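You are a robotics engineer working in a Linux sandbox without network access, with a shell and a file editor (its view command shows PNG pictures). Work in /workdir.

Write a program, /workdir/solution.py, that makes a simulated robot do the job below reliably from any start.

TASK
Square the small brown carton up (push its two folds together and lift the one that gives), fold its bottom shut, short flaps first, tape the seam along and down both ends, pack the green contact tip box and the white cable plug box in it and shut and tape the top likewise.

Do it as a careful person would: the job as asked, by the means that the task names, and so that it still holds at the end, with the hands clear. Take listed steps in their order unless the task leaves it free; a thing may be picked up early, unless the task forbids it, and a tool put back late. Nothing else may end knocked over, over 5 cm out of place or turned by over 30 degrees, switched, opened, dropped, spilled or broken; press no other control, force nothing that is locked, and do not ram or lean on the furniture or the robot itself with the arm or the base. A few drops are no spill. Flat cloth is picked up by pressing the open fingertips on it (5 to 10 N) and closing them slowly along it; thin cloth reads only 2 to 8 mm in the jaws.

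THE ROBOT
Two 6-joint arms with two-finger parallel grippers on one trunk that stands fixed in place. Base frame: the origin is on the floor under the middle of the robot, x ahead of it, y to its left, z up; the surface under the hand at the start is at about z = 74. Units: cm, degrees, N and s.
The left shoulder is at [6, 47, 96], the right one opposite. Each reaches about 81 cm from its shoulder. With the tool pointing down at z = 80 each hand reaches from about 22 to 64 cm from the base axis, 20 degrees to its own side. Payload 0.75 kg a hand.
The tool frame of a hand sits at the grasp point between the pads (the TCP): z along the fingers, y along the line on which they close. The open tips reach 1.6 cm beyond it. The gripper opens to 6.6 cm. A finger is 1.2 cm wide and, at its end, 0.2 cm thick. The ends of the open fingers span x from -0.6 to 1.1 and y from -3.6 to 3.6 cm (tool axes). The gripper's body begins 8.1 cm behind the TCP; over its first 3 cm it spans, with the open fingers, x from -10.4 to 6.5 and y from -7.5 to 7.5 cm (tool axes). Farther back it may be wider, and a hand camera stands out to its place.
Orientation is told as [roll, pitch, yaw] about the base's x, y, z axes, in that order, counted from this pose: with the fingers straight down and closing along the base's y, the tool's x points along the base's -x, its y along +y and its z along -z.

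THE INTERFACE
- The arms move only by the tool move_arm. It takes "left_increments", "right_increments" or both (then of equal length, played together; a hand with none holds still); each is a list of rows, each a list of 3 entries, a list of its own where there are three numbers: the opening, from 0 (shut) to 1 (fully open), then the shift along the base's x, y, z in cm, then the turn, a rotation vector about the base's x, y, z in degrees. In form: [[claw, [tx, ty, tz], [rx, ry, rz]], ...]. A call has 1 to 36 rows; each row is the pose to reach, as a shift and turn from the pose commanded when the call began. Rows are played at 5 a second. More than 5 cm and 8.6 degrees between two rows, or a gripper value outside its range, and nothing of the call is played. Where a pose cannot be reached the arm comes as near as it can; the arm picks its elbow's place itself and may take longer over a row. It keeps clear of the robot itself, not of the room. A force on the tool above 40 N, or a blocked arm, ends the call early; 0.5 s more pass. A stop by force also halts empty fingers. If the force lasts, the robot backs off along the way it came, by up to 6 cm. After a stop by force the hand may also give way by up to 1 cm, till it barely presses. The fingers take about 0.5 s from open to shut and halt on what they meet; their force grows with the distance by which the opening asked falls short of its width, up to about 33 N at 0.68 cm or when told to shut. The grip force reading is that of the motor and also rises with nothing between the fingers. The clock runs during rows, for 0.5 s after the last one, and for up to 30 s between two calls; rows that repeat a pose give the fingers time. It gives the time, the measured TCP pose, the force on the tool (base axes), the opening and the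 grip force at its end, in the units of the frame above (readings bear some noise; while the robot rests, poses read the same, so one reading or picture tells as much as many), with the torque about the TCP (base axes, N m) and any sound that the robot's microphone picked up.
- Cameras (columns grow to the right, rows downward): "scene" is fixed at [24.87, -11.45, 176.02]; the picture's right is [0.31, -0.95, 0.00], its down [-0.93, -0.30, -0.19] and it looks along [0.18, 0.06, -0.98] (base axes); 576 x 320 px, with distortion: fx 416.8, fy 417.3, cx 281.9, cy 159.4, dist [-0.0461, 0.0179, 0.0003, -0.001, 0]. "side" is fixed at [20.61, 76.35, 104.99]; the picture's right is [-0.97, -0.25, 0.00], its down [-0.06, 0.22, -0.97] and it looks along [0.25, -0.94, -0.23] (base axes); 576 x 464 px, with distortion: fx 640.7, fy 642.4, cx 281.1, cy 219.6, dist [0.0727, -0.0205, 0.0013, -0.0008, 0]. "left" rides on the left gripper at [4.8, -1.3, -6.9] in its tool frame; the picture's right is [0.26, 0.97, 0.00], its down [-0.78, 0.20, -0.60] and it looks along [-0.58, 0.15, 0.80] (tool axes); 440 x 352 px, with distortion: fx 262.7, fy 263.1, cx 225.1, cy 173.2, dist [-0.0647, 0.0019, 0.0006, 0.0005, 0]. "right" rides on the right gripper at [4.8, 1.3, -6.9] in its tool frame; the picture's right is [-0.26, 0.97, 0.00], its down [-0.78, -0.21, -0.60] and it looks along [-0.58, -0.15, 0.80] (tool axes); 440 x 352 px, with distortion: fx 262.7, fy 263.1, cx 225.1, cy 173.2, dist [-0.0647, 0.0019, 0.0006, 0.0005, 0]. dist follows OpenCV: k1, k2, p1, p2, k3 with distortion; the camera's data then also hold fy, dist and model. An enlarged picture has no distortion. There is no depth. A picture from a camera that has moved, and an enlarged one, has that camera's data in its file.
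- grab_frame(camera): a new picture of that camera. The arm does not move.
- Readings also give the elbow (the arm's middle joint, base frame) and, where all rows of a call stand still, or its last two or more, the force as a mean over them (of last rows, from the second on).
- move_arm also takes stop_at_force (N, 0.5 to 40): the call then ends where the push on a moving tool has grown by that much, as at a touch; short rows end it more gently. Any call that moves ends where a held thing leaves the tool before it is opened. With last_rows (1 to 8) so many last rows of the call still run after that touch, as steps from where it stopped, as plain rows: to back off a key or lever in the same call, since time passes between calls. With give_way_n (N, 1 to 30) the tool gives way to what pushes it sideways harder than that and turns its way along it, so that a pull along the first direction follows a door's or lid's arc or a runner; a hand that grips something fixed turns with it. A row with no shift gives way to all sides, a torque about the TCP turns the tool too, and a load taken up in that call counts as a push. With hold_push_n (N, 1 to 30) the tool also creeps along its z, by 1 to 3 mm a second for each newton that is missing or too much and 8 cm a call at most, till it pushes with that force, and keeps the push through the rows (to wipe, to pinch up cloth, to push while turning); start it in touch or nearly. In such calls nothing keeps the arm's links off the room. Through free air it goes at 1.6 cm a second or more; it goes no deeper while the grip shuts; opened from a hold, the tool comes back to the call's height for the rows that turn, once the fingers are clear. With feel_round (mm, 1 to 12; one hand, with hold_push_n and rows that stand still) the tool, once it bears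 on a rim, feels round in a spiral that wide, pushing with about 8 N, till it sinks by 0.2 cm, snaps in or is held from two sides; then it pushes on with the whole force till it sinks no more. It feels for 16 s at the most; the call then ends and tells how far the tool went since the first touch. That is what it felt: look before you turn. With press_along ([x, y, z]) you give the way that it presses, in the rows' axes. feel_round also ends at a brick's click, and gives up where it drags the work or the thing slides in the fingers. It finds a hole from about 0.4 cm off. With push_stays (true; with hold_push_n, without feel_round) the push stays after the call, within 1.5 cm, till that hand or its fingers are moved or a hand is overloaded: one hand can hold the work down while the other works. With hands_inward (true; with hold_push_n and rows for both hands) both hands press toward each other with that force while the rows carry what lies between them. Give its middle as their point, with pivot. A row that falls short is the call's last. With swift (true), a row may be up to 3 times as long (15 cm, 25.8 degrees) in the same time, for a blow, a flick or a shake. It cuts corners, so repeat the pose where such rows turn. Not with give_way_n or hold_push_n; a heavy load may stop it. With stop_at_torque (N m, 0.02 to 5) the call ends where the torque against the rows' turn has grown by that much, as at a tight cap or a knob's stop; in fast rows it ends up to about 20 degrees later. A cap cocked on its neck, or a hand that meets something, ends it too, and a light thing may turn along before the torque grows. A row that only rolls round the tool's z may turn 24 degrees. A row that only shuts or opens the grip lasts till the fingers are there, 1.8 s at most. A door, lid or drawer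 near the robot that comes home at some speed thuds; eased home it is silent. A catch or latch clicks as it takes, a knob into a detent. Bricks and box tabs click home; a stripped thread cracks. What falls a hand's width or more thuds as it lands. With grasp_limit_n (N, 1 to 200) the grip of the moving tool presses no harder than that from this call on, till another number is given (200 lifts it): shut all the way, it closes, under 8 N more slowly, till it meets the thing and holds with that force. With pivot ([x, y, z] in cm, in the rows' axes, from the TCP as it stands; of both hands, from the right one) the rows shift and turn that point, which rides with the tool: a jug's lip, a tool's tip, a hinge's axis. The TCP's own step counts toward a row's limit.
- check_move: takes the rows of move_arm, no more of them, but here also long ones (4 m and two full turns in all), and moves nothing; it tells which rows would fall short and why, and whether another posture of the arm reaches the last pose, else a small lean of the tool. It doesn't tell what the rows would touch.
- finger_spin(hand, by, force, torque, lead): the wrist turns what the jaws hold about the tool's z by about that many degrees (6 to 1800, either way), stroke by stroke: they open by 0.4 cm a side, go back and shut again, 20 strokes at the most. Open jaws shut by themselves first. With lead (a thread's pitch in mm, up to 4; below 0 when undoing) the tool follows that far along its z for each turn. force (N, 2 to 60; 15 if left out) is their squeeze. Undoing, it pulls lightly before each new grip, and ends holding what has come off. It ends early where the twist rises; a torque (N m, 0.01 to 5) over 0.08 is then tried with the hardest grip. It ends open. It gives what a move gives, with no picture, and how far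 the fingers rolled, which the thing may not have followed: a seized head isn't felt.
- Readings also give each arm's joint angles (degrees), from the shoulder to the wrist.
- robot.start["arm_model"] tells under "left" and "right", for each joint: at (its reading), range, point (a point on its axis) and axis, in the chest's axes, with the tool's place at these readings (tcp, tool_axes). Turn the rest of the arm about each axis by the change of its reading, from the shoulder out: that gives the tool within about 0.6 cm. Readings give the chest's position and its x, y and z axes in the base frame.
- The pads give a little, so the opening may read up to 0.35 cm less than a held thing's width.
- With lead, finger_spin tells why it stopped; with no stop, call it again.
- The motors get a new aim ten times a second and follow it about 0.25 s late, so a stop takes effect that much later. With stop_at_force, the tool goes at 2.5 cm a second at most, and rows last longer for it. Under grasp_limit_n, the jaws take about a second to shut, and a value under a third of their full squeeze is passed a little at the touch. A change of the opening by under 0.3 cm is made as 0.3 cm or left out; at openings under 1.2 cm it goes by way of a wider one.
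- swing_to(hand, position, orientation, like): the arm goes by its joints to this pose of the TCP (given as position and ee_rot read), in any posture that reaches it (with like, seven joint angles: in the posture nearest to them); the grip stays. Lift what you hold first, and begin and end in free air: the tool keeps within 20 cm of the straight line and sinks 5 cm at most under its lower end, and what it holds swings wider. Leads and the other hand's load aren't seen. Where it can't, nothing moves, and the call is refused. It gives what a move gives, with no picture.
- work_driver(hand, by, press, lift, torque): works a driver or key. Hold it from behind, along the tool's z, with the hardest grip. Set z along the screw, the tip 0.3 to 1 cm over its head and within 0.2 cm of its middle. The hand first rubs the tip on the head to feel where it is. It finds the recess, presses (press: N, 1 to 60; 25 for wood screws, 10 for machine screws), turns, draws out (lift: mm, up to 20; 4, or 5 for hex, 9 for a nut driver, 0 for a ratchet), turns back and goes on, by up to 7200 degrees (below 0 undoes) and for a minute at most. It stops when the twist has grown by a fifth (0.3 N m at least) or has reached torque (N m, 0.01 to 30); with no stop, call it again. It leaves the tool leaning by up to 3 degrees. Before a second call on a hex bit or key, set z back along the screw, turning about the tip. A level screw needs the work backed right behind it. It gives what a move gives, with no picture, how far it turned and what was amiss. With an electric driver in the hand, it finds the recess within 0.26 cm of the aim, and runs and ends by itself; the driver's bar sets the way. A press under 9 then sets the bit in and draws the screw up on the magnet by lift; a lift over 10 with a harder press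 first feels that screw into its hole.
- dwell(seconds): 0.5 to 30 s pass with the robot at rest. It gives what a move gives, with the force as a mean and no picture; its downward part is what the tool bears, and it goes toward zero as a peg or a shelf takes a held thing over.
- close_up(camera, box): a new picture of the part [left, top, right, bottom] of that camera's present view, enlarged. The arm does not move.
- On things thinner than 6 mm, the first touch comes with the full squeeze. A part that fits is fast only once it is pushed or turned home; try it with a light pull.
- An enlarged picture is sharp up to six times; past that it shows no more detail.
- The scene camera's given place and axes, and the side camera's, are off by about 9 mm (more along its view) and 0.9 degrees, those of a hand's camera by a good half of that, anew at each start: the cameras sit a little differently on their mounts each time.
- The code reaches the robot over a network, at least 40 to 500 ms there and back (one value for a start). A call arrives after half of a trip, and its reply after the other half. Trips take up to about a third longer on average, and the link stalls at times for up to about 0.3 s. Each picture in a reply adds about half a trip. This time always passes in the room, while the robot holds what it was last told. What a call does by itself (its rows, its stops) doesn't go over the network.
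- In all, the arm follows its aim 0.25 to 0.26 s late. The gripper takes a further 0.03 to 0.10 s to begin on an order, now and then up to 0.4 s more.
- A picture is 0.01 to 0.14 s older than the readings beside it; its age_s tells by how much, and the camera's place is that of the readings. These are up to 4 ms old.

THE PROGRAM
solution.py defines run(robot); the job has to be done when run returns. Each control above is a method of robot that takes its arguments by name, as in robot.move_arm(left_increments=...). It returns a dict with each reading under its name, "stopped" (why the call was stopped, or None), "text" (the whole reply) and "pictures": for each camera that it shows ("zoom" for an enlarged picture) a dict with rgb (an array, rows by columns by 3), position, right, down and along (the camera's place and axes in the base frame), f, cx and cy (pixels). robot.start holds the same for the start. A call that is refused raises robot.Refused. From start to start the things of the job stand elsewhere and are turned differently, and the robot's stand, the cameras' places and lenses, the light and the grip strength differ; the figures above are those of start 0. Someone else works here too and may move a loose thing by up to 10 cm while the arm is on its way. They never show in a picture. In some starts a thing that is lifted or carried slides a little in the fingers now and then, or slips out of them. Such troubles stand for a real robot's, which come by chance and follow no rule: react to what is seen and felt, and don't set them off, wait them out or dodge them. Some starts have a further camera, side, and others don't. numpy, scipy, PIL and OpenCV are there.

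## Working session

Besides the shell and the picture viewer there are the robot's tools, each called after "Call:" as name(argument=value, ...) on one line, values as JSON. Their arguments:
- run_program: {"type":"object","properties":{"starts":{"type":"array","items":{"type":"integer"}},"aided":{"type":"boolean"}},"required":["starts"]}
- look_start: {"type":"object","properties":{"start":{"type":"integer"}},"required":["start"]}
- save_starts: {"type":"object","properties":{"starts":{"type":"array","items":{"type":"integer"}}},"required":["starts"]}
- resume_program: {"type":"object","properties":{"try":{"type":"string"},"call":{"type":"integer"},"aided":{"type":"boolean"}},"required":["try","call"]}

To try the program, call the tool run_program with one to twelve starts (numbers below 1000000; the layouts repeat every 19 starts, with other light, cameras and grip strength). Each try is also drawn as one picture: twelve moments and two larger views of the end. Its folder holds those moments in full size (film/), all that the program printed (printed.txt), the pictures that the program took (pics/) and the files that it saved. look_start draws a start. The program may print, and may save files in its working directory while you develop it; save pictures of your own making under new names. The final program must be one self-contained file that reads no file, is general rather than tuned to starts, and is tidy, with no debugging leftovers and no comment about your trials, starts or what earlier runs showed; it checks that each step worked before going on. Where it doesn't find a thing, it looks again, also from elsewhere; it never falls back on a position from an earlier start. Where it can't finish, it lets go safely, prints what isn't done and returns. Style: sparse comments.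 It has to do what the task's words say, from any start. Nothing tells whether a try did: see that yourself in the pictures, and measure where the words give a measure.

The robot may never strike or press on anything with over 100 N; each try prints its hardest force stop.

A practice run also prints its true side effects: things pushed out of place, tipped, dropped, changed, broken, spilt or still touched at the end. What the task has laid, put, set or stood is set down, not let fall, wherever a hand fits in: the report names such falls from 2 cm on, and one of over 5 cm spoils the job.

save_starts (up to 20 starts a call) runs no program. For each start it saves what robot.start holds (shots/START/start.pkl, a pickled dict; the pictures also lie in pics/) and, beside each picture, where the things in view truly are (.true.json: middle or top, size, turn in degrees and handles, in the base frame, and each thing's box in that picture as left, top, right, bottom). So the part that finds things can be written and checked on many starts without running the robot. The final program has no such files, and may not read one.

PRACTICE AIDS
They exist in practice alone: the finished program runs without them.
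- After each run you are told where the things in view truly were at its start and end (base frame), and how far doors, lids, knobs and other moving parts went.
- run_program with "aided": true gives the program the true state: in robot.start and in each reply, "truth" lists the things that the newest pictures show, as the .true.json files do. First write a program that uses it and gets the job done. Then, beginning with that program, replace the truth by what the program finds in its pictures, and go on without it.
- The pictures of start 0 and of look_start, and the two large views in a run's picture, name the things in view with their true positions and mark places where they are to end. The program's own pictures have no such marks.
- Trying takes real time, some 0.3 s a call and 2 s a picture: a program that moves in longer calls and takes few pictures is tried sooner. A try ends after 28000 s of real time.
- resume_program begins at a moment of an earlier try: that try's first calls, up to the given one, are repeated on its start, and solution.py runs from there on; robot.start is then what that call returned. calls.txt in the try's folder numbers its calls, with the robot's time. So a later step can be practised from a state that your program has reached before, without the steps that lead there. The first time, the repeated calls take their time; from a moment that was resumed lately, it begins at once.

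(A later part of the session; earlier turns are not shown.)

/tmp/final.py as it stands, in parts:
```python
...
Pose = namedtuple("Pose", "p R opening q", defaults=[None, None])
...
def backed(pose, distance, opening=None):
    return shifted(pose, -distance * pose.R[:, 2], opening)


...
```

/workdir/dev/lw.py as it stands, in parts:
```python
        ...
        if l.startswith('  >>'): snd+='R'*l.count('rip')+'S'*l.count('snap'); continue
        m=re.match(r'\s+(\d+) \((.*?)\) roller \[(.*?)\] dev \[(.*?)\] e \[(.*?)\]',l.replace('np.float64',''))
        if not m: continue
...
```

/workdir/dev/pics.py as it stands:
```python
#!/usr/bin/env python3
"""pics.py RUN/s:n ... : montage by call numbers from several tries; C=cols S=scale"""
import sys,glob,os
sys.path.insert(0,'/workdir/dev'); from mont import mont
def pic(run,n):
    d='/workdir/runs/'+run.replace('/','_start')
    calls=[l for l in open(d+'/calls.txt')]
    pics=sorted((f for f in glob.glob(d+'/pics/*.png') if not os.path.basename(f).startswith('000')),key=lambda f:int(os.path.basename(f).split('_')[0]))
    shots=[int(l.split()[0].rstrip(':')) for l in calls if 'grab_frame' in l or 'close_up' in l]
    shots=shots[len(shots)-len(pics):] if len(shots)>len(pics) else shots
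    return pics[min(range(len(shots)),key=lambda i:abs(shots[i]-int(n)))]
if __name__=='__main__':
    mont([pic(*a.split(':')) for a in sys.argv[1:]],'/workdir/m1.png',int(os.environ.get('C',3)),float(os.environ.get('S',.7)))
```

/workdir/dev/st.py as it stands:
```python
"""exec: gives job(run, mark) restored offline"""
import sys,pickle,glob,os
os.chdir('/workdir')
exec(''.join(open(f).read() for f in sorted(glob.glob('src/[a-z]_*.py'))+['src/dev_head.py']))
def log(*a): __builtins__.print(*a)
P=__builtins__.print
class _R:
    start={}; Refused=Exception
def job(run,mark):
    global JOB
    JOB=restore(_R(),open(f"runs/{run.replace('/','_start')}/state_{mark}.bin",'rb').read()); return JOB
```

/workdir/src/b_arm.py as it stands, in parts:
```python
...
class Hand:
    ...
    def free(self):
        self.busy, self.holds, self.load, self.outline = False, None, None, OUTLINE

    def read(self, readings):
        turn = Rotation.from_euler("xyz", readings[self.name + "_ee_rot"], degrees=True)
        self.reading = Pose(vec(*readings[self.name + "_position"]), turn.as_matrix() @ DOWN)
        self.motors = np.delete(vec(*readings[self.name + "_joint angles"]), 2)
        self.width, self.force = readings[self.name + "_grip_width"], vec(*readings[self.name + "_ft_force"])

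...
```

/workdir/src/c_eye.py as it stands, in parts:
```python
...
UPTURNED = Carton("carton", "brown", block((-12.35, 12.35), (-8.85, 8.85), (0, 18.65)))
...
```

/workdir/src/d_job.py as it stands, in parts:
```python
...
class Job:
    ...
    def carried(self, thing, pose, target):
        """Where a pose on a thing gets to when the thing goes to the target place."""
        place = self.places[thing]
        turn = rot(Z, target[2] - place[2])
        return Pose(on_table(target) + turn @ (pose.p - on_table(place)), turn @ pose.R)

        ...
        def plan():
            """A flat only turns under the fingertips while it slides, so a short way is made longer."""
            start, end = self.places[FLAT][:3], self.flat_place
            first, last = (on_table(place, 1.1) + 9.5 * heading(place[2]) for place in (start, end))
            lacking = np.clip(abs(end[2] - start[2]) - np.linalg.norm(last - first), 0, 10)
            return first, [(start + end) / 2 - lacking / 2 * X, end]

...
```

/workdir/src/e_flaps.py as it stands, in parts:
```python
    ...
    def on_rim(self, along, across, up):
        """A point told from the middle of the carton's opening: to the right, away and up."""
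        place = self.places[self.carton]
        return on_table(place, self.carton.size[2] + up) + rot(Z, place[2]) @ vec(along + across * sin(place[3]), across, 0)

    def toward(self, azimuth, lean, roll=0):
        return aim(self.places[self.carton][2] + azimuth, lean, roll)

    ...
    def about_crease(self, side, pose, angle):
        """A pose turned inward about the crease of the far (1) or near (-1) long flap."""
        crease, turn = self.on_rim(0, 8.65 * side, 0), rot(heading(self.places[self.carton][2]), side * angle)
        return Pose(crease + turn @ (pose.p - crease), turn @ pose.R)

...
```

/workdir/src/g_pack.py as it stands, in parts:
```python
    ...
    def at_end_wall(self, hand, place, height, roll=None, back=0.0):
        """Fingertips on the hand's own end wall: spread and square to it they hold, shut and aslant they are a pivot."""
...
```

```bash
cd /workdir && sed -n '/MARK pack/,$p' runs/106_start921490/log.txt | sed 's/np.float64//g; s/backB:90//; s/frontB:90//; s/leftB:90//; s/rightB:90//' | cut -c1-230 | tail -48; sed -n '/MARK shut_flapsT/,$p' runs/106_start808291/log.txt | sed 's/np.float64//g' | grep -A12 "(-14.3, -0.3)" | head -14 | cut -c1-200
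```

```text
   622 (13.5, -4.1, 0, array([0., 0., 0.])) roller [13.9 -1.  -8.9] dev [-1.  6. -4.] e [-0.7  1.1 -0.1] w 2.24 c [ 38.   -9.4 131. ] lag [-1.   1.3  0.3]
   624 (13.5, -4.1, (1.3), array([-0.1, -0.1, -0.2])) roller [13.8 -0.8 -8.9] dev [-1.  6. -3.] e [-0.5  0.5  0.6] w 2.21 c [ 37.9  -9.4 131. ] lag [-1.3  1.9 -0.5]
  RETRY the roller has left the seam tape>lay_tape>roll
  >> 626 heard: snap
  see 637 tape  2 [ 67.8 -58.7  -6.6] 
  see 637 tape  2 [ 67.9 -59.   18.4] 
  see 637 tape  2 [ 67.8 -59.4  16.2] 
  see 637 tape  2 [ 66.  -58.  -39.2] 
  see 637 tape  2 [  65.6  -53.2 -159.4] 
  gun lies 2 [ 67.79 -59.42  16.22] None
  see 640 tape  2 [ 67.6 -58.8  -6.1] [-0.8 -0.5 -0.1]
  see 640 tape  2 [ 67.9 -59.   15.5] [ 3.1 -0.  21.5]
  see 640 tape  2 None near [ 66. -62.   4.] 
  see 640 tape  2 None near [ 63. -62. -28.] 
  see 640 tape  2 [  68.1  -57.5 -177. ] [3.3 1.5 9. ]
  gun lies 0 [ 67.56 -58.77  -6.06] {'name': 'red tape gun', 'centre': [64.8, -59.0, 76.9], 'size': [30.7, 12.5, 5.8], 'yaw': -6.0, 'tilt': 0, 'foot_top_z': [74.0, 79.8], 'handles': [[55.3, -59.8, 76.9]]}
  see 643 tape  2 [ 67.8 -58.7  -6.6] 
  see 643 tape  2 [ 67.9 -59.   18.5] 
  see 643 tape  2 [ 67.8 -59.4  16.2] 
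  see 643 tape  2 [  56.9  -51.4 -133.7] 
  see 643 tape  2 [  65.5  -53.2 -159.2] 
  gun lies 2 [ 67.82 -59.42  16.2 ] None
  see 646 tape  2 [ 67.7 -58.7  -6.1] [-0.6 -0.4 -0.1]
  see 646 tape  2 [ 67.8 -58.9  18.5] [ 3.   0.1 24.5]
  see 646 tape  2 [ 67.7 -59.3  16.5] [ 2.9 -0.3 22.5]
  see 646 tape  2 None near [ 63. -62. -28.] 
  see 646 tape  2 None near [  69.  -57. -180.] 
  gun lies 0 [ 67.73 -58.68  -6.12] {'name': 'red tape gun', 'centre': [64.8, -59.0, 76.9], 'size': [30.7, 12.5, 5.8], 'yaw': -6.0, 'tilt': 0, 'foot_top_z': [74.0, 79.8], 'handles': [[55.3, -59.8, 76.9]]}
  see 648 tape  1 [ 67.6 -58.6  -5.5] [-0.8 -0.3  0.5]
   651 gun l[-0.18 -0.47 -0.07] r[ 0.1   0.09 -0.23] W89.1  backT:90 c:[31.3, -15.1, 79.2] y131.0 t90  frontT:90  leftT:90  rightT:90
  see 660 tape  2 [ 60.6 -58.1  -4. ] 
  see 660 tape  2 [ 60.6 -58.6  21.7] 
  see 660 tape  2 [ 60.5 -59.1  17.9] 
  see 660 tape  2 [ 56.9 -55.5 -99.1] 
  see 660 tape  2 [  58.2  -52.9 -156.2] 
  gun lies 0 [ 60.6  -58.09  -4.01] None
  see 661 carto 1 [ 37.2  -9.5 -49.4  -2.4  90.   90.   90.   90. ] [-0.7 -0.1 -0.4]
  RETRY the seam is not taped all along attempt>tape
  see 669 carto 1 [ 37.3  -9.6 -49.4  -1.3  40.   40.   90.   90. ] [-0.6 -0.3 -0.4]
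  RETRY the left hand cannot reach its work attempt>tape>shut_flaps>pinch_long_flap>pinch>approach><lambda>>choose
  see 674 carto 1 [ 37.3  -9.6 -49.4  -1.3  40.   40.   90.   90. ] [-0.6 -0.3 -0.4]
  RETRY the left hand cannot reach its work attempt>tape>shut_flaps>pinch_long_flap>pinch>approach><lambda>>choose
  see 679 carto 1 [ 37.3  -9.6 -49.4  -1.3  40.   40.   90.   90. ] [-0.6 -0.3 -0.4]
  RETRY the left hand cannot reach its work attempt>tape>shut_flaps>pinch_long_flap>pinch>approach><lambda>>choose
  see 684 carto 1 [ 37.3  -9.6 -49.5  -1.3  40.   40.   90.   90. ] [-0.6 -0.3 -0.5]
  RETRY the left hand cannot reach its work attempt>tape>shut_flaps>pinch_long_flap>pinch>approach><lambda>>choose
  see 689 carto 1 [ 37.3  -9.6 -49.4  -1.3  40.   40.   90.   90. ] [-0.6 -0.3 -0.4]
FAILED the left hand cannot reach its work @ attempt>tape>shut_flaps>pinch_long_flap>pinch>approach><lambda>>choose
   663 (-14.3, -0.3) roller [-14.2   0.2   0.5] dev [ 0.  8. -0.] e [-0.2 -0.   0.3] w 2.18 c [ 38.8 -16.5 131. ] lag [0.1 0.2 1. ]
   666 (-14.3, 9) roller [-14.    0.5   0.4] dev [-0.  8. -0.] e [-0.1  0.1 -0.2] w 2.18 c [ 38.8 -16.5 131. ] lag [0.2 0.1 1.3]
  >> 667 heard: rip
   668 (-13.5, -0.3, 0, array([0., 0., 0.])) roller [-14.   -0.1  -2. ] dev [ 3.  5. -8.] e [ 0.4 -0.1 -0.8] w 2.38 c [ 38.8 -16.5 131. ] lag [ 0.9 -0.2  3.5]
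   670 (-13.5, -1.9, (0.6), array([-0.1, -0.1,  0.3])) roller [-14.1  -1.1  -3.4] dev [ 6.  1. -9.] e [ 0.2 -0.1 -0.4] w 2.41 c [ 38.8 -16.5 131. ] lag [ 1.1 -0.2  3.1]
   672 (-13.5, -1.9, (1.1), array([-0.1, -0.1,  0.2])) roller [-14.2  -1.6  -4.1] dev [  7.  -1. -11.] e [ 0.1 -0.1 -0.7] w 2.46 c [ 38.8 -16.5 131. ] lag [ 1.2 -0.2  3.2]
   674 (-13.5, -1.9, (1.5), array([-0.1, -0.1,  0.4])) roller [-14.2  -2.   -4.2] dev [  8.  -2. -12.] e [ 0.1 -0.1 -0.7] w 2.52 c [ 38.8 -16.5 131. ] lag [ 1.2 -0.3  3.3]
   676 (-13.5, -3.5, (1.3), array([-0.1, -0.1,  0.5])) roller [-14.3  -1.8  -5.1] dev [  8.  -2. -12.] e [ 0.4 -0.   0. ] w 2.52 c [ 38.8 -16.5 131. ] lag [0.6 0.2 1.3]
   678 (-13.5, -3.5, (1.3), array([-0.2, -0.2,  0. ])) roller [-14.3  -2.2  -6. ] dev [  8.  -3. -12.] e [ 0.3 -0.2 -0.2] w 2.52 c [ 38.8 -16.5 131. ] lag [0.5 0.1 1. ]
   680 (-13.5, -3.5, (1.5), array([-0.2, -0.1,  0.1])) roller [-14.1  -2.2  -5.9] dev [  8.  -3. -12.] e [-0.  -0.1 -0.5] w 2.52 c [ 38.8 -16.5 131. ] lag [ 1.1 -0.1  3. ]
  >> 681 heard: snap
   682 (-19, 5) roller [-19.5   0.7   4.3] dev [-0.  9. -5.] e [ 0.2  0.2 -0.6] w 2.27 c [ 38.8 -16.5 131. ] lag [ 0.1 -0.6  2.8]
  see 699 tape  2 [ 50.2 -67.9 -19.9] [0.4 0.4 0.1]
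--
```

```bash
cd /workdir && sed -n '/MARK pack/,$p' runs/106_start921490/log.txt | sed 's/np.float64//g; s/backB:90//; s/frontB:90//; s/leftB:90//; s/rightB:90//' | cut -c1-230 | grep -B22 "^   622 " | cut -c1-230; S=1.0 C=3 dev/pics.py 106/921490:612 106/921490:617 106/921490:620 106/921490:622 106/921490:624 106/921490:661
```

```text
   577 taken F l[-6.  7. 13.] r[-2. -5. 23.] l[-0.17 -0.44  1.43] r[-0.21  0.07  0.33] W89.1  backT:53 c:[36.4, -20.7, 79.2] y132.0 t90  frontT:68  leftT:89  rightT:88
   584 pressed F l[ 3. -3. -5.] r[ 5.  3. 22.] l[-0.28  0.19 -0.65] r[-0.16  0.51 -0.21] W89.1  backT:53 c:[36.4, -20.1, 79.2] y132.0 t90  frontT:90  leftT:90  rightT:90
  see 588 carto 2 [ 42.3 -14.7 -48.3  -1.   40.   90.   90.   90. ] [-0.6 -0.3 -0.3]
   594 down F l[-2.  6. 18.] r[ 3.  3. 20.] l[-0.25 -0.42 -0.05] r[-0.22  0.49 -0.24] W89.1  backT:90 c:[36.4, -20.2, 79.2] y132.0 t90  frontT:90  leftT:90  rightT:90
   596 shut F l[-1.  4. 18.] r[ 0. -0. -3.] l[-0.23 -0.4  -0.03] r[ 0.    0.09 -0.48] W89.1  backT:90 c:[36.4, -20.2, 79.2] y132.0 t90  frontT:90  leftT:90  rightT:90
MARK shut_flapsT 597
  see 600 tape  2 [ 60.6 -58.7  -8.5] 
  see 600 tape  2 [ 60.6 -59.1  15.5] 
  see 600 tape  2 [ 60.3 -59.6  13.5] 
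  see 600 tape  2 None near [  50.  -52. -132.] 
  see 600 tape  2 [  58.4  -53.4 -160.1] 
  gun lies 0 [ 60.58 -58.71  -8.51] None
  see 603 tape  1 [ 60.2 -58.6  -7.2] [-0.8 -0.3  0.8]
   606 gun l[-0.17 -0.47 -0.06] r[ 0.17  0.19 -0.04] W89.1  backT:90 c:[36.4, -20.2, 79.2] y132.0 t90  frontT:90  leftT:90  rightT:90
  see 608 carto 1 [ 42.1 -14.4 -48.4  -1.2  90.   90.   90.   90. ] [-0.8 -0.  -0.4]
  tilt (-30, 65, 0) 15.48
  hold [ 8.92 -0.48 -0.57 -0.06] [0.36 0.95 0.18 0.08] 0.62
  hold [ 8.35 -1.96  0.01  0.24] [0.16 0.29 0.07 0.04] 0.88
  tilt (-30, 65, 0) 15.58
  >> 616 heard: rip
   617 (17.5, -3.7) roller [13.8 -1.1 -8.8] dev [ 0.  5. -1.] e [ 0.7 -1.   1.8] w 2.16 c [ 42.8 -14.2 132. ] lag [-0.6  1.3  0.9]
   620 (15.5, 9) roller [13.8 -1.  -8.8] dev [-1.  6. -4.] e [ 0.2 -0.1  0.2] w 2.24 c [ 40.7 -12.  131. ] lag [-1.3  1.4 -1.6]
   622 (13.5, -4.1, 0, array([0., 0., 0.])) roller [13.9 -1.  -8.9] dev [-1.  6. -4.] e [-0.7  1.1 -0.1] w 2.24 c [ 38.   -9.4 131. ] lag [-1.   1.3  0.3]
```

View /workdir/m1.png

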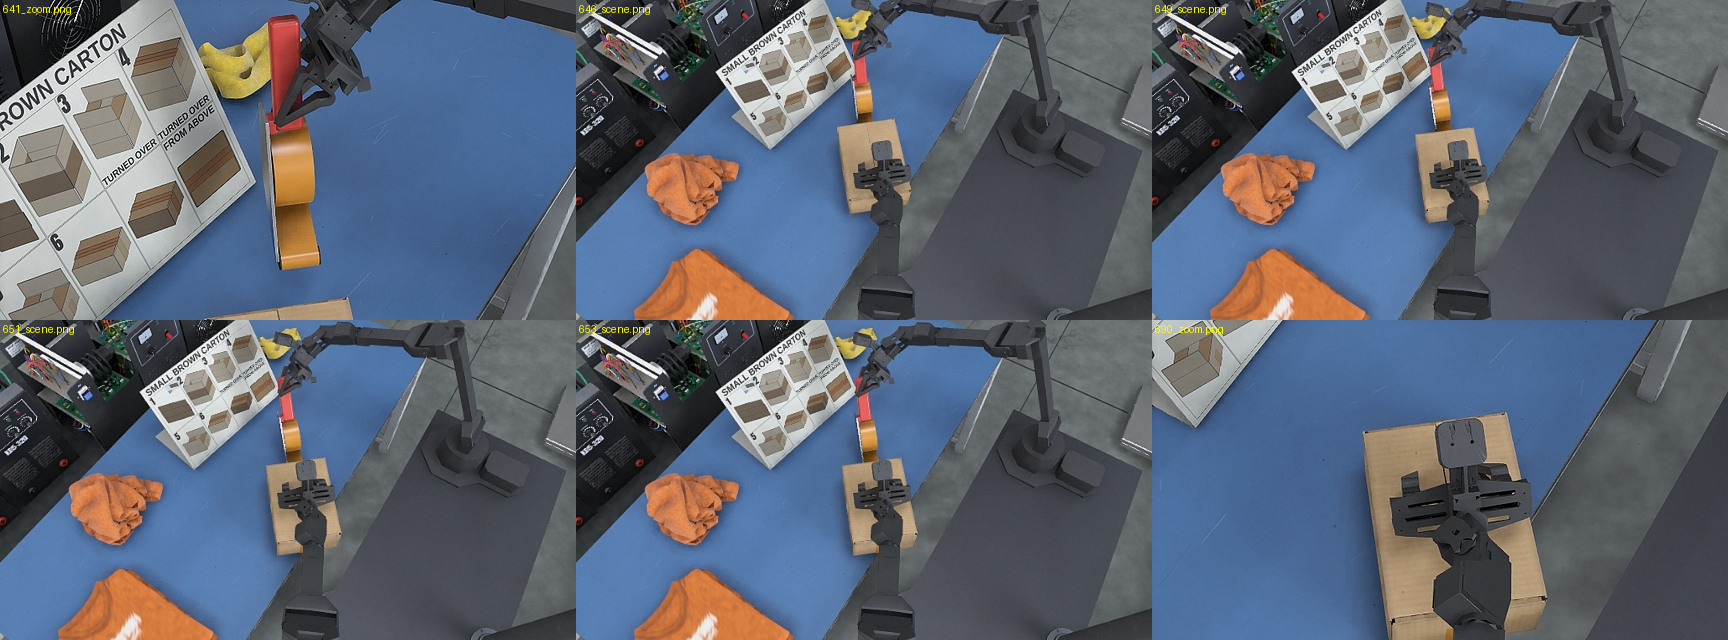

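```bash
cd /workdir && cat > /tmp/t.py <<'E'
exec(open('/workdir/dev/st.py').read())
for run in ('106/921490','106/923837','106/775809'):
  for mk in ('shut_flapsT','shut_flaps'):
    j=job(run,mk); j.left.free(); j.right.free()
    P(run,mk,j.tape_place,j.work_place)
    for d in ((0,0,0),(-2.7,3,0),(-5.4,6,0),(-8,9,0),(4,-4.5,0),(-5,-4,10),(5,4,-10)):
        start=j.tape_place+d; j.places[j.carton][:3]=start; out=[]
        for lean in (75,85,60,45):
            grip=Pose(j.on_rim(-9.5,-8.65,6),j.toward(0,lean)); tw=[j.about_crease(-1,grip,b) for b in (25,40,75,40)]
            mv=[j.carried(j.carton,p,j.tape_place) for p in tw]
            out.append(j.left.plan([backed(tw[0],6.5),*tw,*mv[:1:-1]])[0])
        out.append(99)
        for lean in (60,45,30):
            grip=Pose(j.on_rim(-9.5,-8.65,6),j.toward(0,lean)); tw=j.about_crease(-1,grip,35)
            out.append(j.left.plan([backed(tw,6.5),tw,j.carried(j.carton,tw,j.tape_place)])[0])
        out.append(99)
        h=13.5 if j.carton is UPTURNED else 7.3
        for drv,roll in ((j.left,0),(j.right,0),(j.right,180)):
            way=[start+(j.tape_place-start)*t for t in np.linspace(0,1,5)]
            out.append(min(hand.plan([j.at_end_wall(hand,way[0],h+3,roll if hand is drv else None,4)]+[j.at_end_wall(hand,p,h,roll if hand is drv else None) for p in way])[0] for hand in (j.left,j.right)))
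        P('   ',d,np.round(out))
E
python3 /tmp/t.py
```

```text
106/921490 shut_flapsT [ 42.   -14.95 -48.  ] [ 42. -15. -68.]
    (0, 0, 0) [ 16.   4.   8.   9.  99.  14.  11.  25.  99. -16. -14. -14.]
    (-2.7, 3, 0) [  9.  -2.  16.   2.  99.  14.   9.  25.  99. -26. -14. -14.]
    (-5.4, 6, 0) [ -3.  -7.   5.  -5.  99.  14.   8.  25.  99. -29. -14. -14.]
    (-8, 9, 0) [ -3.  -7.   2.  -9.  99.  14.   8.  25.  99. -29. -21. -21.]
    (4, -4.5, 0) [ 15.   4.  -3.  12.  99.   1.  11.  15.  99.  -5. -45. -45.]
    (-5, -4, 10) [ -3.  -7.   2.  -4.  99.  14.   1.  25.  99. -29. -21. -21.]
    (5, 4, -10) [ 17.   4.  19.  16.  99.  14.  11.  25.  99.  -5. -12. -12.]
106/921490 shut_flaps [ 42.   -14.95 -48.  ] [ 42. -15. -68.]
    (0, 0, 0) [ 25.  25.  -4.  22.  99.  -3.  22.  25.  99.   9. -10. -10.]
    (-2.7, 3, 0) [25. 25.  1. 16. 99. -3. 16. 25. 99. 18. -2. -2.]
    (-5.4, 6, 0) [25. 25.  3. 11. 99. -3. 11. 25. 99.  2. -2. -2.]
    (-8, 9, 0) [ 22.  18.   3.   6.  99.  -3.   6.  25.  99. -10.  -2.  -2.]
    (4, -4.5, 0) [ 18.  25.  -2.  22.  99.  -7.  22.   5.  99.   5. -41. -41.]
    (-5, -4, 10) [ 22.  18.   1.  -0.  99.  -3.  18.  25.  99. -10.  -6.  -6.]
    (5, 4, -10) [25. 25.  3. 22. 99. -3. 22. 25. 99. 20. -8. -8.]
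106/923837 shut_flapsT [ 39. -16. -48.] [ 39. -15. -68.]
    (0, 0, 0) [  9.  -2.  11.   5.  99.  15.   7.  25.  99. -29.  -4.  -4.]
    (-2.7, 3, 0) [ -3.  -7.   4.  -2.  99.  15.   4.  25.  99. -29.  -9.  -9.]
    (-5.4, 6, 0) [ -3.  -7.   2.  -5.  99.  15.   4.  25.  99. -29. -21. -21.]
    (-8, 9, 0) [ -5. -18.   2.  -3.  99.  15.   4.  22.  99. -48. -33. -33.]
    (4, -4.5, 0) [ 11.   4.  -1.  12.  99.   1.   7.  16.  99. -29. -21. -21.]
    (-5, -4, 10) [ -3. -13.   2. -98.  99.  15.  -0.  25.  99. -48. -33. -33.]
    (5, 4, -10) [ 11.   4.  17.  12.  99.  15.   7.  25.  99. -29.  -3.  -3.]
106/923837 shut_flaps [ 39. -16. -48.] [ 39. -15. -68.]
    (0, 0, 0) [25. 25. -0. 17. 99. -0. 18. 25. 99. 15.  3.  3.]
    (-2.7, 3, 0) [25. 21.  3. 11. 99. -0. 11. 25. 99.  2.  7.  7.]
    (-5.4, 6, 0) [ 22.  17.   3.   5.  99.  -0.   5.  25.  99. -10.   7.   7.]
    (-8, 9, 0) [ 20.  17.   3.   0.  99.  -0.   0.  25.  99. -22.   7.   7.]
    (4, -4.5, 0) [ 22.  25.  -9.  17.  99.  -7.  18.  13.  99.   7. -17. -17.]
    (-5, -4, 10) [ 20.  17.   3.  -6.  99.  -0.  15.  25.  99. -22.  -5.  -5.]
    (5, 4, -10) [25. 25.  3. 17. 99. -0. 18. 25. 99. 20.  3.  3.]
106/775809 shut_flapsT [ 47.33 -13.08 -48.  ] [ 47.33 -15.   -68.  ]
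    (0, 0, 0) [ 22.  20.   6.  14.  99.  16.  19.  25.  99.   4. -57. -57.]
    (-2.7, 3, 0) [ 22.  11.  14.   7.  99.  10.  17.  25.  99.  -5. -42. -42.]
    (-5.4, 6, 0) [ 13.   0.  21.   2.  99.  16.  17.  25.  99. -16. -42. -42.]
    (-8, 9, 0) [  9.  -2.  18.   1.  99.  16.  17.  25.  99. -26. -42. -42.]
    (4, -4.5, 0) [ 14.  13.  -7.  10.  99.   5.  19.  10.  99. -13. -87. -87.]
    (-5, -4, 10) [ 11.  -1.  16.  -2.  99.  12.  -1.  25.  99. -29. -54. -54.]
    (5, 4, -10) [ 21.  20.  19.  13.  99.  16.  19.  24.  99.   4. -55. -55.]
106/775809 shut_flaps [ 47.33 -13.08 -48.  ] [ 47.33 -15.   -68.  ]
    (0, 0, 0) [ 23.  25.  -7.  25.  99.   2.  25.  25.  99.   9. -53. -53.]
    (-2.7, 3, 0) [ 25.  25.  -6.  23.  99.   2.  24.  25.  99.  15. -36. -36.]
    (-5.4, 6, 0) [ 25.  25.  -1.  18.  99.   2.  20.  25.  99.  15. -36. -36.]
    (-8, 9, 0) [ 25.  25.   2.  13.  99.   2.  17.  25.  99.  15. -36. -36.]
    (4, -4.5, 0) [ 11.  23.   2.  18.  99.   1.  25.  -7.  99. -13. -83. -83.]
    (-5, -4, 10) [ 25.  25.  -0.   8.  99.  -6.  20.  25.  99.   3. -50. -50.]
    (5, 4, -10) [ 25.  25.   8.  22.  99.   2.  25.  25.  99.   9. -51. -51.]
```

```bash
cd /workdir; wc -l src/*.py; cat src/f_tape.py
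```

```text
   113 src/a_geom.py
   328 src/b_arm.py
   417 src/c_eye.py
   508 src/d_job.py
   176 src/dev_head.py
   271 src/e_flaps.py
   339 src/f_tape.py
   110 src/g_pack.py
    18 src/h_run.py
  2280 total

    # ------------------------------------------------------------ taping

    def slide_gun(self):
        """Take a fallen gun by its handle and slide it round toward its own place; tip it over if it stands on edge."""
        hand, gun = self.right, self.gun
        on_edge = gun in GUNS_ON_EDGE

        def grips():
            place = self.places[gun]
            for slant, lean, from_end, roll in product((0, 12, -12), (20, 0, -20, -40), (5.5, 8.5), (180, 0)):
                point = on_table(place) + rot(Z, place[2]) @ np.maximum(on_handle(gun, from_end), (-99, -99, 2.5))
                grip = Pose(point, rot(heading(place[2]), slant) @ aim(place[2], lean, roll))
                path = [shifted(grip, 8 * Z, OPEN), grip]
                if np.linalg.norm(point + OUTLINE @ grip.R.T - gun.at(place)[0].mean(axis=0), axis=1).min() > 7.5 and hand.plan(path)[0] > 0:
                    yield path

        def paths():
            place = self.places[gun]
            for turn, (above, grip) in product((0, 40, -40, 80, -80, 120, -120, 180), grips()):
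                target = self.gun_home + vec(-2, 0, turn + (gun.pitch if on_edge else 0))
                way = [self.carried(gun, grip, place + wrap(target - place) * done) for done in (0.25, 0.5, 0.75, 1)]
                axis = heading(target[2])
                tipped = [Pose(turned(way[-1].p, axis, angle, on_table(target)), rot(axis, angle) @ way[-1].R) for angle in range(25, 66, 10)]
                way += [pose for pose in tipped if on_edge and pose.p[2] + (OUTLINE[2:] @ pose.R[2]).min() > TABLE + 1.2]
                if min(self.off_carton(pose.p + OUTLINE @ pose.R.T) for pose in (grip, *way)) > 0.5:
                    yield [above, grip, *way, backed(way[-1], 8)]

        def nearer():
            roll = gun.at(self.places[gun])[0]
            top = vec(*roll.mean(axis=0)[:2], roll[:, 2].max())
            return top, [self.places[gun] + 7 * heading(bearing(hand.shoulder - top))]

        if not any(hand.plan(path)[0] > 1 for path in paths()):
            return self.drag(hand, gun, nearer, 0)
        _, grip, *way, away = self.approach(gun, lambda: {hand: hand.choose(paths(), 5)})[hand]
        self.grip_handle(grip, 3.2 if on_edge else 2.15)
        self.arms.move({hand: way + way[-1:]}, 1.5, 4)
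        probe("slid", True)
        self.arms.grip(hand, 5.5)
        self.arms.move({hand: away}, 1.5)

    def grip_handle(self, grip, width=2.15):
        hand = self.right
        self.arms.move({hand: shifted(grip, 4.5 * Z)})
        self.arms.settle(hand)
        self.arms.move({hand: [grip] * 2}, 1.0)
        probe("gun", True)
        self.handle_width = self.arms.grip(hand, 0)
        if abs(self.handle_width / width - 1) > 0.11:
            log("  width", hand.width)
            self.release_handle(grip)
            raise Trouble("cannot take hold of the tape gun")

    def release_handle(self, grip):
        self.right.free()
        self.arms.grip(self.right, 5.3)
        self.arms.move({self.right: shifted(grip, 7 * Z)})

    def handle_end(self, gun, place, height):
        return on_table(place, height) + rot(Z, place[2]) @ (on_handle(gun, 2) * vec(1, 1, 0))

    def overturn_gun(self):
        """Lift a gun that lies plate up by its handle's end, till it hangs from the fingers, and lay it down the other way."""
        hand, gun = self.right, self.gun

        def lifting(roll, pull):
            end = self.handle_end(gun, self.places[gun], 2.3)
            grip, top = Pose(end, aim(self.places[gun][2], 0, roll)), 31.5 * Z + pull * heading(bearing(hand.shoulder - end))
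            return [shifted(grip, 8 * Z, OPEN), grip, shifted(grip, 10 * Z), shifted(grip, top)]

        def laying(roll):
            yaw, end = self.gun_home[2], self.handle_end(GUN, self.gun_home, 2.5)
            return [Pose(end + ahead * heading(yaw) + up * Z, aim(yaw, lean, roll + 180)) for ahead, up, lean in HANDLE_WAY]

        rolls = [roll for roll in (0, 180) if hand.plan(laying(roll))[0] > 0]
        if not any(hand.plan(lifting(roll, 16))[0] > 1 for roll in rolls):
            return self.slide_gun()
        _, grip, *lift = self.approach(gun, lambda: {hand: hand.choose(lifting(roll, pull) for pull in (0, 8, 16) for roll in rolls)})[hand]
        path = laying(0 if grip.R[:, 0] @ heading(self.places[gun][2]) < 0 else 180)
        self.grip_handle(grip)
        hand.take(None, 2.5, np.zeros(3))
        self.arms.move({hand: lift}, 1.5)
        self.arms.travel({hand: path}, TABLE + 28)
        self.arms.move({hand: path[1:] + path[-1:]}, 1.2, 4)
        probe("laid", True)
        self.release_handle(path[-1])

    def gun_grips(self, place, up, opening=None):
        """Paths down to the handle. The gun turns to suit fingers that are a little askew, which the wrist may need."""
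        for askew in (0, 4, -4, 8, -8):
            grip = Pose(on_table(place) + rot(Z, place[2]) @ self.gun_hold.p, rot(Z, place[2] + askew) @ GUN_HOLD.R)
            if self.off_carton(grip.p + OUTLINE @ grip.R.T) > 1:
                yield [shifted(grip, vec(-0.2, 0, 1) * up, opening), grip]

    def can_take_gun(self, place):
        return any(self.right.plan(path)[0] > 1 for path in self.gun_grips(place, 9))

    def ready_gun(self):
        """Get the gun to lie on its plate, where the hand can take it."""
        self.gun_hold = held(9)
        for _ in range(TRIES):
            self.find_gun()
            if self.gun is GUN and self.can_take_gun(self.places[GUN]):
                return
            if self.gun_home is None:
                self.gun_home = vec(self.work_place[0] + 12, self.places[GUN][1], 0)
            with carrying_on():
                self.overturn_gun() if self.gun is OVERTURNED_GUN else self.slide_gun()
            self.withdraw(self.right)
        raise Trouble("the tape gun lies where it cannot be taken")

    def take_gun(self):
        self.ready_gun()
        hand = self.right
        grip = self.approach(GUN, lambda: {hand: hand.choose(self.gun_grips(self.places[GUN], 9, 5.3), 4)})[hand][1]
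        if self.gun_home is None:
            self.gun_home = self.places[GUN]
        self.grip_handle(grip)
        hand.take(GUN, 2.5, vec(4, 1, 0) @ GUN_HOLD.R, (block((-18.4, 11.6), (-7.3, 5.3), (-1, 5.3)) - GUN_HOLD.p) @ GUN_HOLD.R)

    def put_gun_back(self):
        hand = self.right
        above, grip = hand.choose(self.gun_grips(self.gun_home, 4), 4)
        if hand.at.p[1] > -55 and hand.at.p[2] > 85:
            self.arms.travel({hand: self.hanging()}, self.on_rim(0, 0, 4)[2])
        self.arms.travel({hand: [above, grip]}, 78)
        self.arms.settle(hand)
        self.arms.press({hand: shifted(grip, -0.2 * Z)}, speed=0.8)
        self.release_handle(grip)

    def return_gun(self):
        """Get the gun to lie where it was taken from."""
        for _ in range(4):
            if self.right.holds is GUN:
                with carrying_on():
                    self.put_gun_back()
                if self.right.busy:
                    continue
            self.find_gun()
            if self.gun_home is None or self.gun is GUN and (np.abs(wrap(self.places[GUN] - self.gun_home)) < (2.5, 2.5, 16)).all():
                self.gun_home = None
                return
            self.take_gun()
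        raise Trouble("the tape gun is not back in its place")

    def roller_at(self, step, off=0.0):
        """The gun is pulled from right to left, head down, its handle leading."""
        along, up, lean = step[:3]
        back = heading(self.places[self.carton][2])
        across = np.cross(back, Z)
        first, last, tilt = self.gun_slant
        lean, tilt = np.interp(lean, (-30, 0, 65), (first, 0, last)), np.interp(lean, (0, 65), (0, tilt))
        gun = rot(back, tilt) @ rot(across, lean) @ np.column_stack([-Z, back, across])
        creep = np.interp(along, (-13, 2, 10, 13), (0.55, 0.45, 0.15, -0.25))  # on the top the roller creeps toward the robot
        sag = 0.15 if self.carton is UPRIGHT else -0.1
        roller = self.on_rim(along, creep, up + sag) - (off * unit(self.roller_push(step)) if any(step[3:]) else 0)
        return Pose(roller + gun @ (self.gun_hold.p - ROLLER), gun @ self.gun_hold.R)

    def roller_push(self, step):
        return step[3] * heading(self.places[self.carton][2]) + step[4] * Z

    def hanging(self):
        """Here the gun can turn between lying and hanging, low over the table and clear of the carton."""
        turn = rot(Z, self.tape_place[2] - self.places[self.carton][2])
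        return Pose(vec(self.work_place[0] + 7, -60, 100), turn @ self.roller_at((0, 0, 3)).R)

    def slant_gun(self):
        """Lean the gun less at the walls, or tilt it sideways at the last one, only as far as the arm needs."""
        for (last, tilt), first in product(((65, 0), (65, 4), (60, 0), (63, 8), (56, 4), (56, 8), (56, 12)), (-30, -20, -10, 0)):
            self.gun_slant = first, last, tilt
            path = [self.hanging(), *map(self.roller_at, TAPE_WAY)]
            if self.right.plan(path)[0] > 5 and self.right.stretch(path[1]) < 57.5:
                break
        log("  tilt", self.gun_slant, self.right.plan(path)[0])
        return path

    def see_hold(self, views):
        """Add an overhead view, and find from all so far how the gun has drooped and slid in the fingers."""
        def gun(x):
            return [(corners - held(*x).p) @ held(*x).R for corners in HANGING_GUN.solids]

        tool, usual = self.right.at, vec(9, 0, 0, 0)
        view = self.eyes.place(self.eyes.shoot_round([tool.p + corners @ tool.R.T for corners in gun(usual)], 7))
        views.append(view.moved(tool.R.T, (view.position - tool.p) @ tool.R))
        x, unsure, fitting = fit_outlines(lambda x: (views, [gun(x)]), usual, vec(6, 1, 2, 0.5), [HANGING_GUN], 3)
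        log("  hold", x, unsure, fitting)
        pickle.dump(({'zoom': {k: v for k, v in view.__dict__.items() if k != 'colours'}}, tuple(tool), self.arms.robot.truth, self.places[self.carton]), open(f'gun_{self.arms.robot.n}.pkl', 'wb'))  # dev
        if len(views) > 1 and fitting > 0.45 and unsure[0] < 1.5 and unsure[2] < 0.8 and abs(x[2]) < 2.5:
            self.gun_hold = held(*x)
            return True
        return False

    def bring_gun(self):
        self.arms.travel({self.right: self.slant_gun()}, 79)
        views = []
        for step in ((21, -2, -20), (19, -3, 5), (21, 2, -30), (20, -2, -8)):
            pose = shifted(self.roller_at(step), 4 * heading(self.places[self.carton][2] - 90))
            if self.right.plan([self.right.goal, pose])[0] > 3:
                self.arms.move({self.right: [pose] * 2})
                if self.see_hold(views):
                    self.slant_gun()
                    self.arms.move({self.right: self.roller_at(TAPE_WAY[0])})
                    self.arms.move({self.right: [self.roller_at(TAPE_WAY[1])] * 2}, 1.0)
                    gshow(TAPE_WAY[0][:2])
                    return
        raise Trouble("the tape gun does not sit well in the hand")

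    def anchor(self):
        """Hold the carton down beside the seam, out of the gun's way."""
        hand = self.left
        path = hand.choose([by_corner(self.on_rim(-9, 6.5, up), self.toward(azimuth, lean), 0) for up in (4, 0.3)]
                           for lean in (55, 45) for azimuth in (-50, -42, -58))
        if hand.busy:
            self.arms.move({hand: [shifted(hand.goal, 2 * Z), backed(shifted(hand.goal, 2 * Z), 4)]}, 1.5)
        self.arms.travel({hand: path}, self.on_rim(0, 0, 3)[2])
        self.arms.bear_down(hand, path[1], 20)
        hand.busy = True
        probe("anchor" + F(), True)
        self.look(self.carton)

    def roll(self, steps, in_the_way):
        """Roll tape onto one face, following the card and pressing harder where no tape is heard to come."""
        hand, roller, force = self.right, (ROLLER - self.gun_hold.p) @ self.gun_hold.R, self.roller_push(steps[0])
        on_top = force[2] < -2
        inward = -Z if on_top else heading(bearing(force))
        depth, lead, laid, silent = 0, np.zeros(3), 0, 0
        if not on_top:
            self.arms.settle(hand)
            gshow(((15.5, -14.3)[steps[0][0] < 0], 9))
        for step in steps:
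            if on_top and in_the_way and step[0] < 4:
                if self.folded < TAPED:
                    raise Trouble("no tape is heard to come off the roll")
                self.anchor()
                in_the_way = False
            pose, rips = self.roller_at(step), self.arms.rips
            # Pressing on the spot swings the gun in the fingers, so on the top that is the last resort.
            for deeper in (0.2, 0.2, 0.4) if silent else (0,) if on_top and laid else (0, 0.2, 0.4):
                if hand.width < self.handle_width - 0.12:
                    raise Trouble("the tape gun has slid in the fingers")
                self.arms.move({hand: [shifted(pose, (depth + deeper) * inward + lead)] * 2}, 1.0, 4, {hand: (force, roller)})
                gshow((round(step[0], 1), step[1], round(depth + deeper, 1), lead.round(1)))
                miss = hand.at.p - pose.p + (hand.at.R - pose.R) @ roller
                if miss @ inward > 2.1 or np.linalg.norm(miss) > 3.5:
                    raise Trouble("the roller has left the seam")
                depth = np.clip(miss @ inward, -0.8, 1.1)
                lead = np.clip(lead - 0.6 * (miss - (miss @ inward) * inward), -1, 1)
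                if self.arms.rips > rips:
                    break
            laid += self.arms.rips > rips
            silent = 0 if self.arms.rips > rips else silent + 1
            if on_top and laid > 1:
                self.folded = TAPED
            if silent > 2:
                raise Trouble("no tape is heard to come off the roll")

    def lay_tape(self):
        """Pass along the seam. The left hand makes way once the tape holds the flaps."""
        self.look(self.carton)
        in_the_way = self.left.busy
        if not in_the_way:
            self.anchor()
        self.bring_gun()
        passed = list(TAPE_WAY[:2])
        try:
            for push, steps in groupby(TAPE_WAY[2:], lambda step: step[3:]):
                steps = list(steps)
                passed += steps
                if any(push):
                    self.roll(steps, in_the_way)
                else:
                    self.arms.move({self.right: [*map(self.roller_at, steps)]}, 1.0, 4)
                    gshow(steps[-1][:2])
        except Trouble:
            here = min(range(len(passed)), key=lambda i: np.linalg.norm(self.roller_at(passed[i]).p - self.right.at.p))
            self.arms.move({self.right: [self.roller_at(step, 3) for step in passed[here::-1]]}, 1.5)
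            raise

    def leave_carton(self):
        if self.left.busy:
            self.arms.press({self.left: shifted(self.left.goal, 4 * Z)})
            self.left.free()
        self.floor = self.on_rim(0, 0, 4)[2]
        self.rest(self.left)

    def tape_contrast(self, view, spots):
        """For each spot of the seam, how much deeper its colour is than that of the card to either side."""
        rows = vec(*[[self.on_rim(along, across, up) for across in (-1.2, -0.8, 0.8, 1.2, -6.5, -5.5, -4.5, 4.5, 5.5, 6.5)]
                     for along, up in spots])
        depths = sample(view.colours.warmth + 2 * view.colours.redness, view.project(rows))
        cards = [row[row > 0.15] for row in depths[:, 4:]]
        contrast = vec(*[np.median(seam) - np.median(card) if len(card) > 1 else 0 for seam, card in zip(depths[:, :4], cards)])
        log("  tape", contrast if len(contrast) == 11 else (contrast.min().round(2), np.median(contrast).round(2), contrast.argmin()))
        return contrast

    def is_taped(self, tail):
        """Look at each end with a hand's camera, and at the top with all three, as the tape may glare in one."""
        self.look(self.carton)
        top = [(along, 0) for along in range(-10, 11, 2)]
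        taped = self.tape_contrast(self.eyes.place(self.eyes.shoot_round(self.carton.at(self.places[self.carton]))), top) > 0.1
        for hand in (self.left, self.right):
            middle = self.on_rim(12.35 * hand.side, 0, -3)
            inward = self.places[self.carton][2] + 90 + 90 * hand.side
            aside = np.sign(wrap(bearing(middle - hand.shoulder) - inward))
            view = self.view_of(hand, middle, (25, 15, 35), 26, [inward + aside * angle for angle in (0, 20, 40)])
            self.rest(hand)
            end = self.tape_contrast(view, [(12.35 * hand.side, -down) for down in np.arange(0.9, tail, 0.15)])
            if end.min() < max(0.1, np.median(end) / 2):
                return False
            taped |= self.tape_contrast(view, top) > 0.1
        return taped.all()

    def tape(self):
        if self.folded < TAPED and not self.left.busy:
            self.shut_flaps()
        passes = 0
        for _ in range(TRIES):
            if self.folded < TAPED:
                self.check_level(self.left)
            with carrying_on():
                self.take_gun()
                self.lay_tape()
                passes += 1
                self.leave_carton()
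            with carrying_on():
                self.return_gun()
            if self.right.busy:
                break
            if self.folded == TAPED:
                self.leave_carton()
                if self.is_taped(4.9 if passes < 2 else 3.1):
                    return
            self.look(self.carton)
            if not self.is_at(self.tape_place, 2):
                if self.folded < TAPED:
                    break
                self.slide_carton(self.tape_place)
        raise Trouble("the seam is not taped all along")
```

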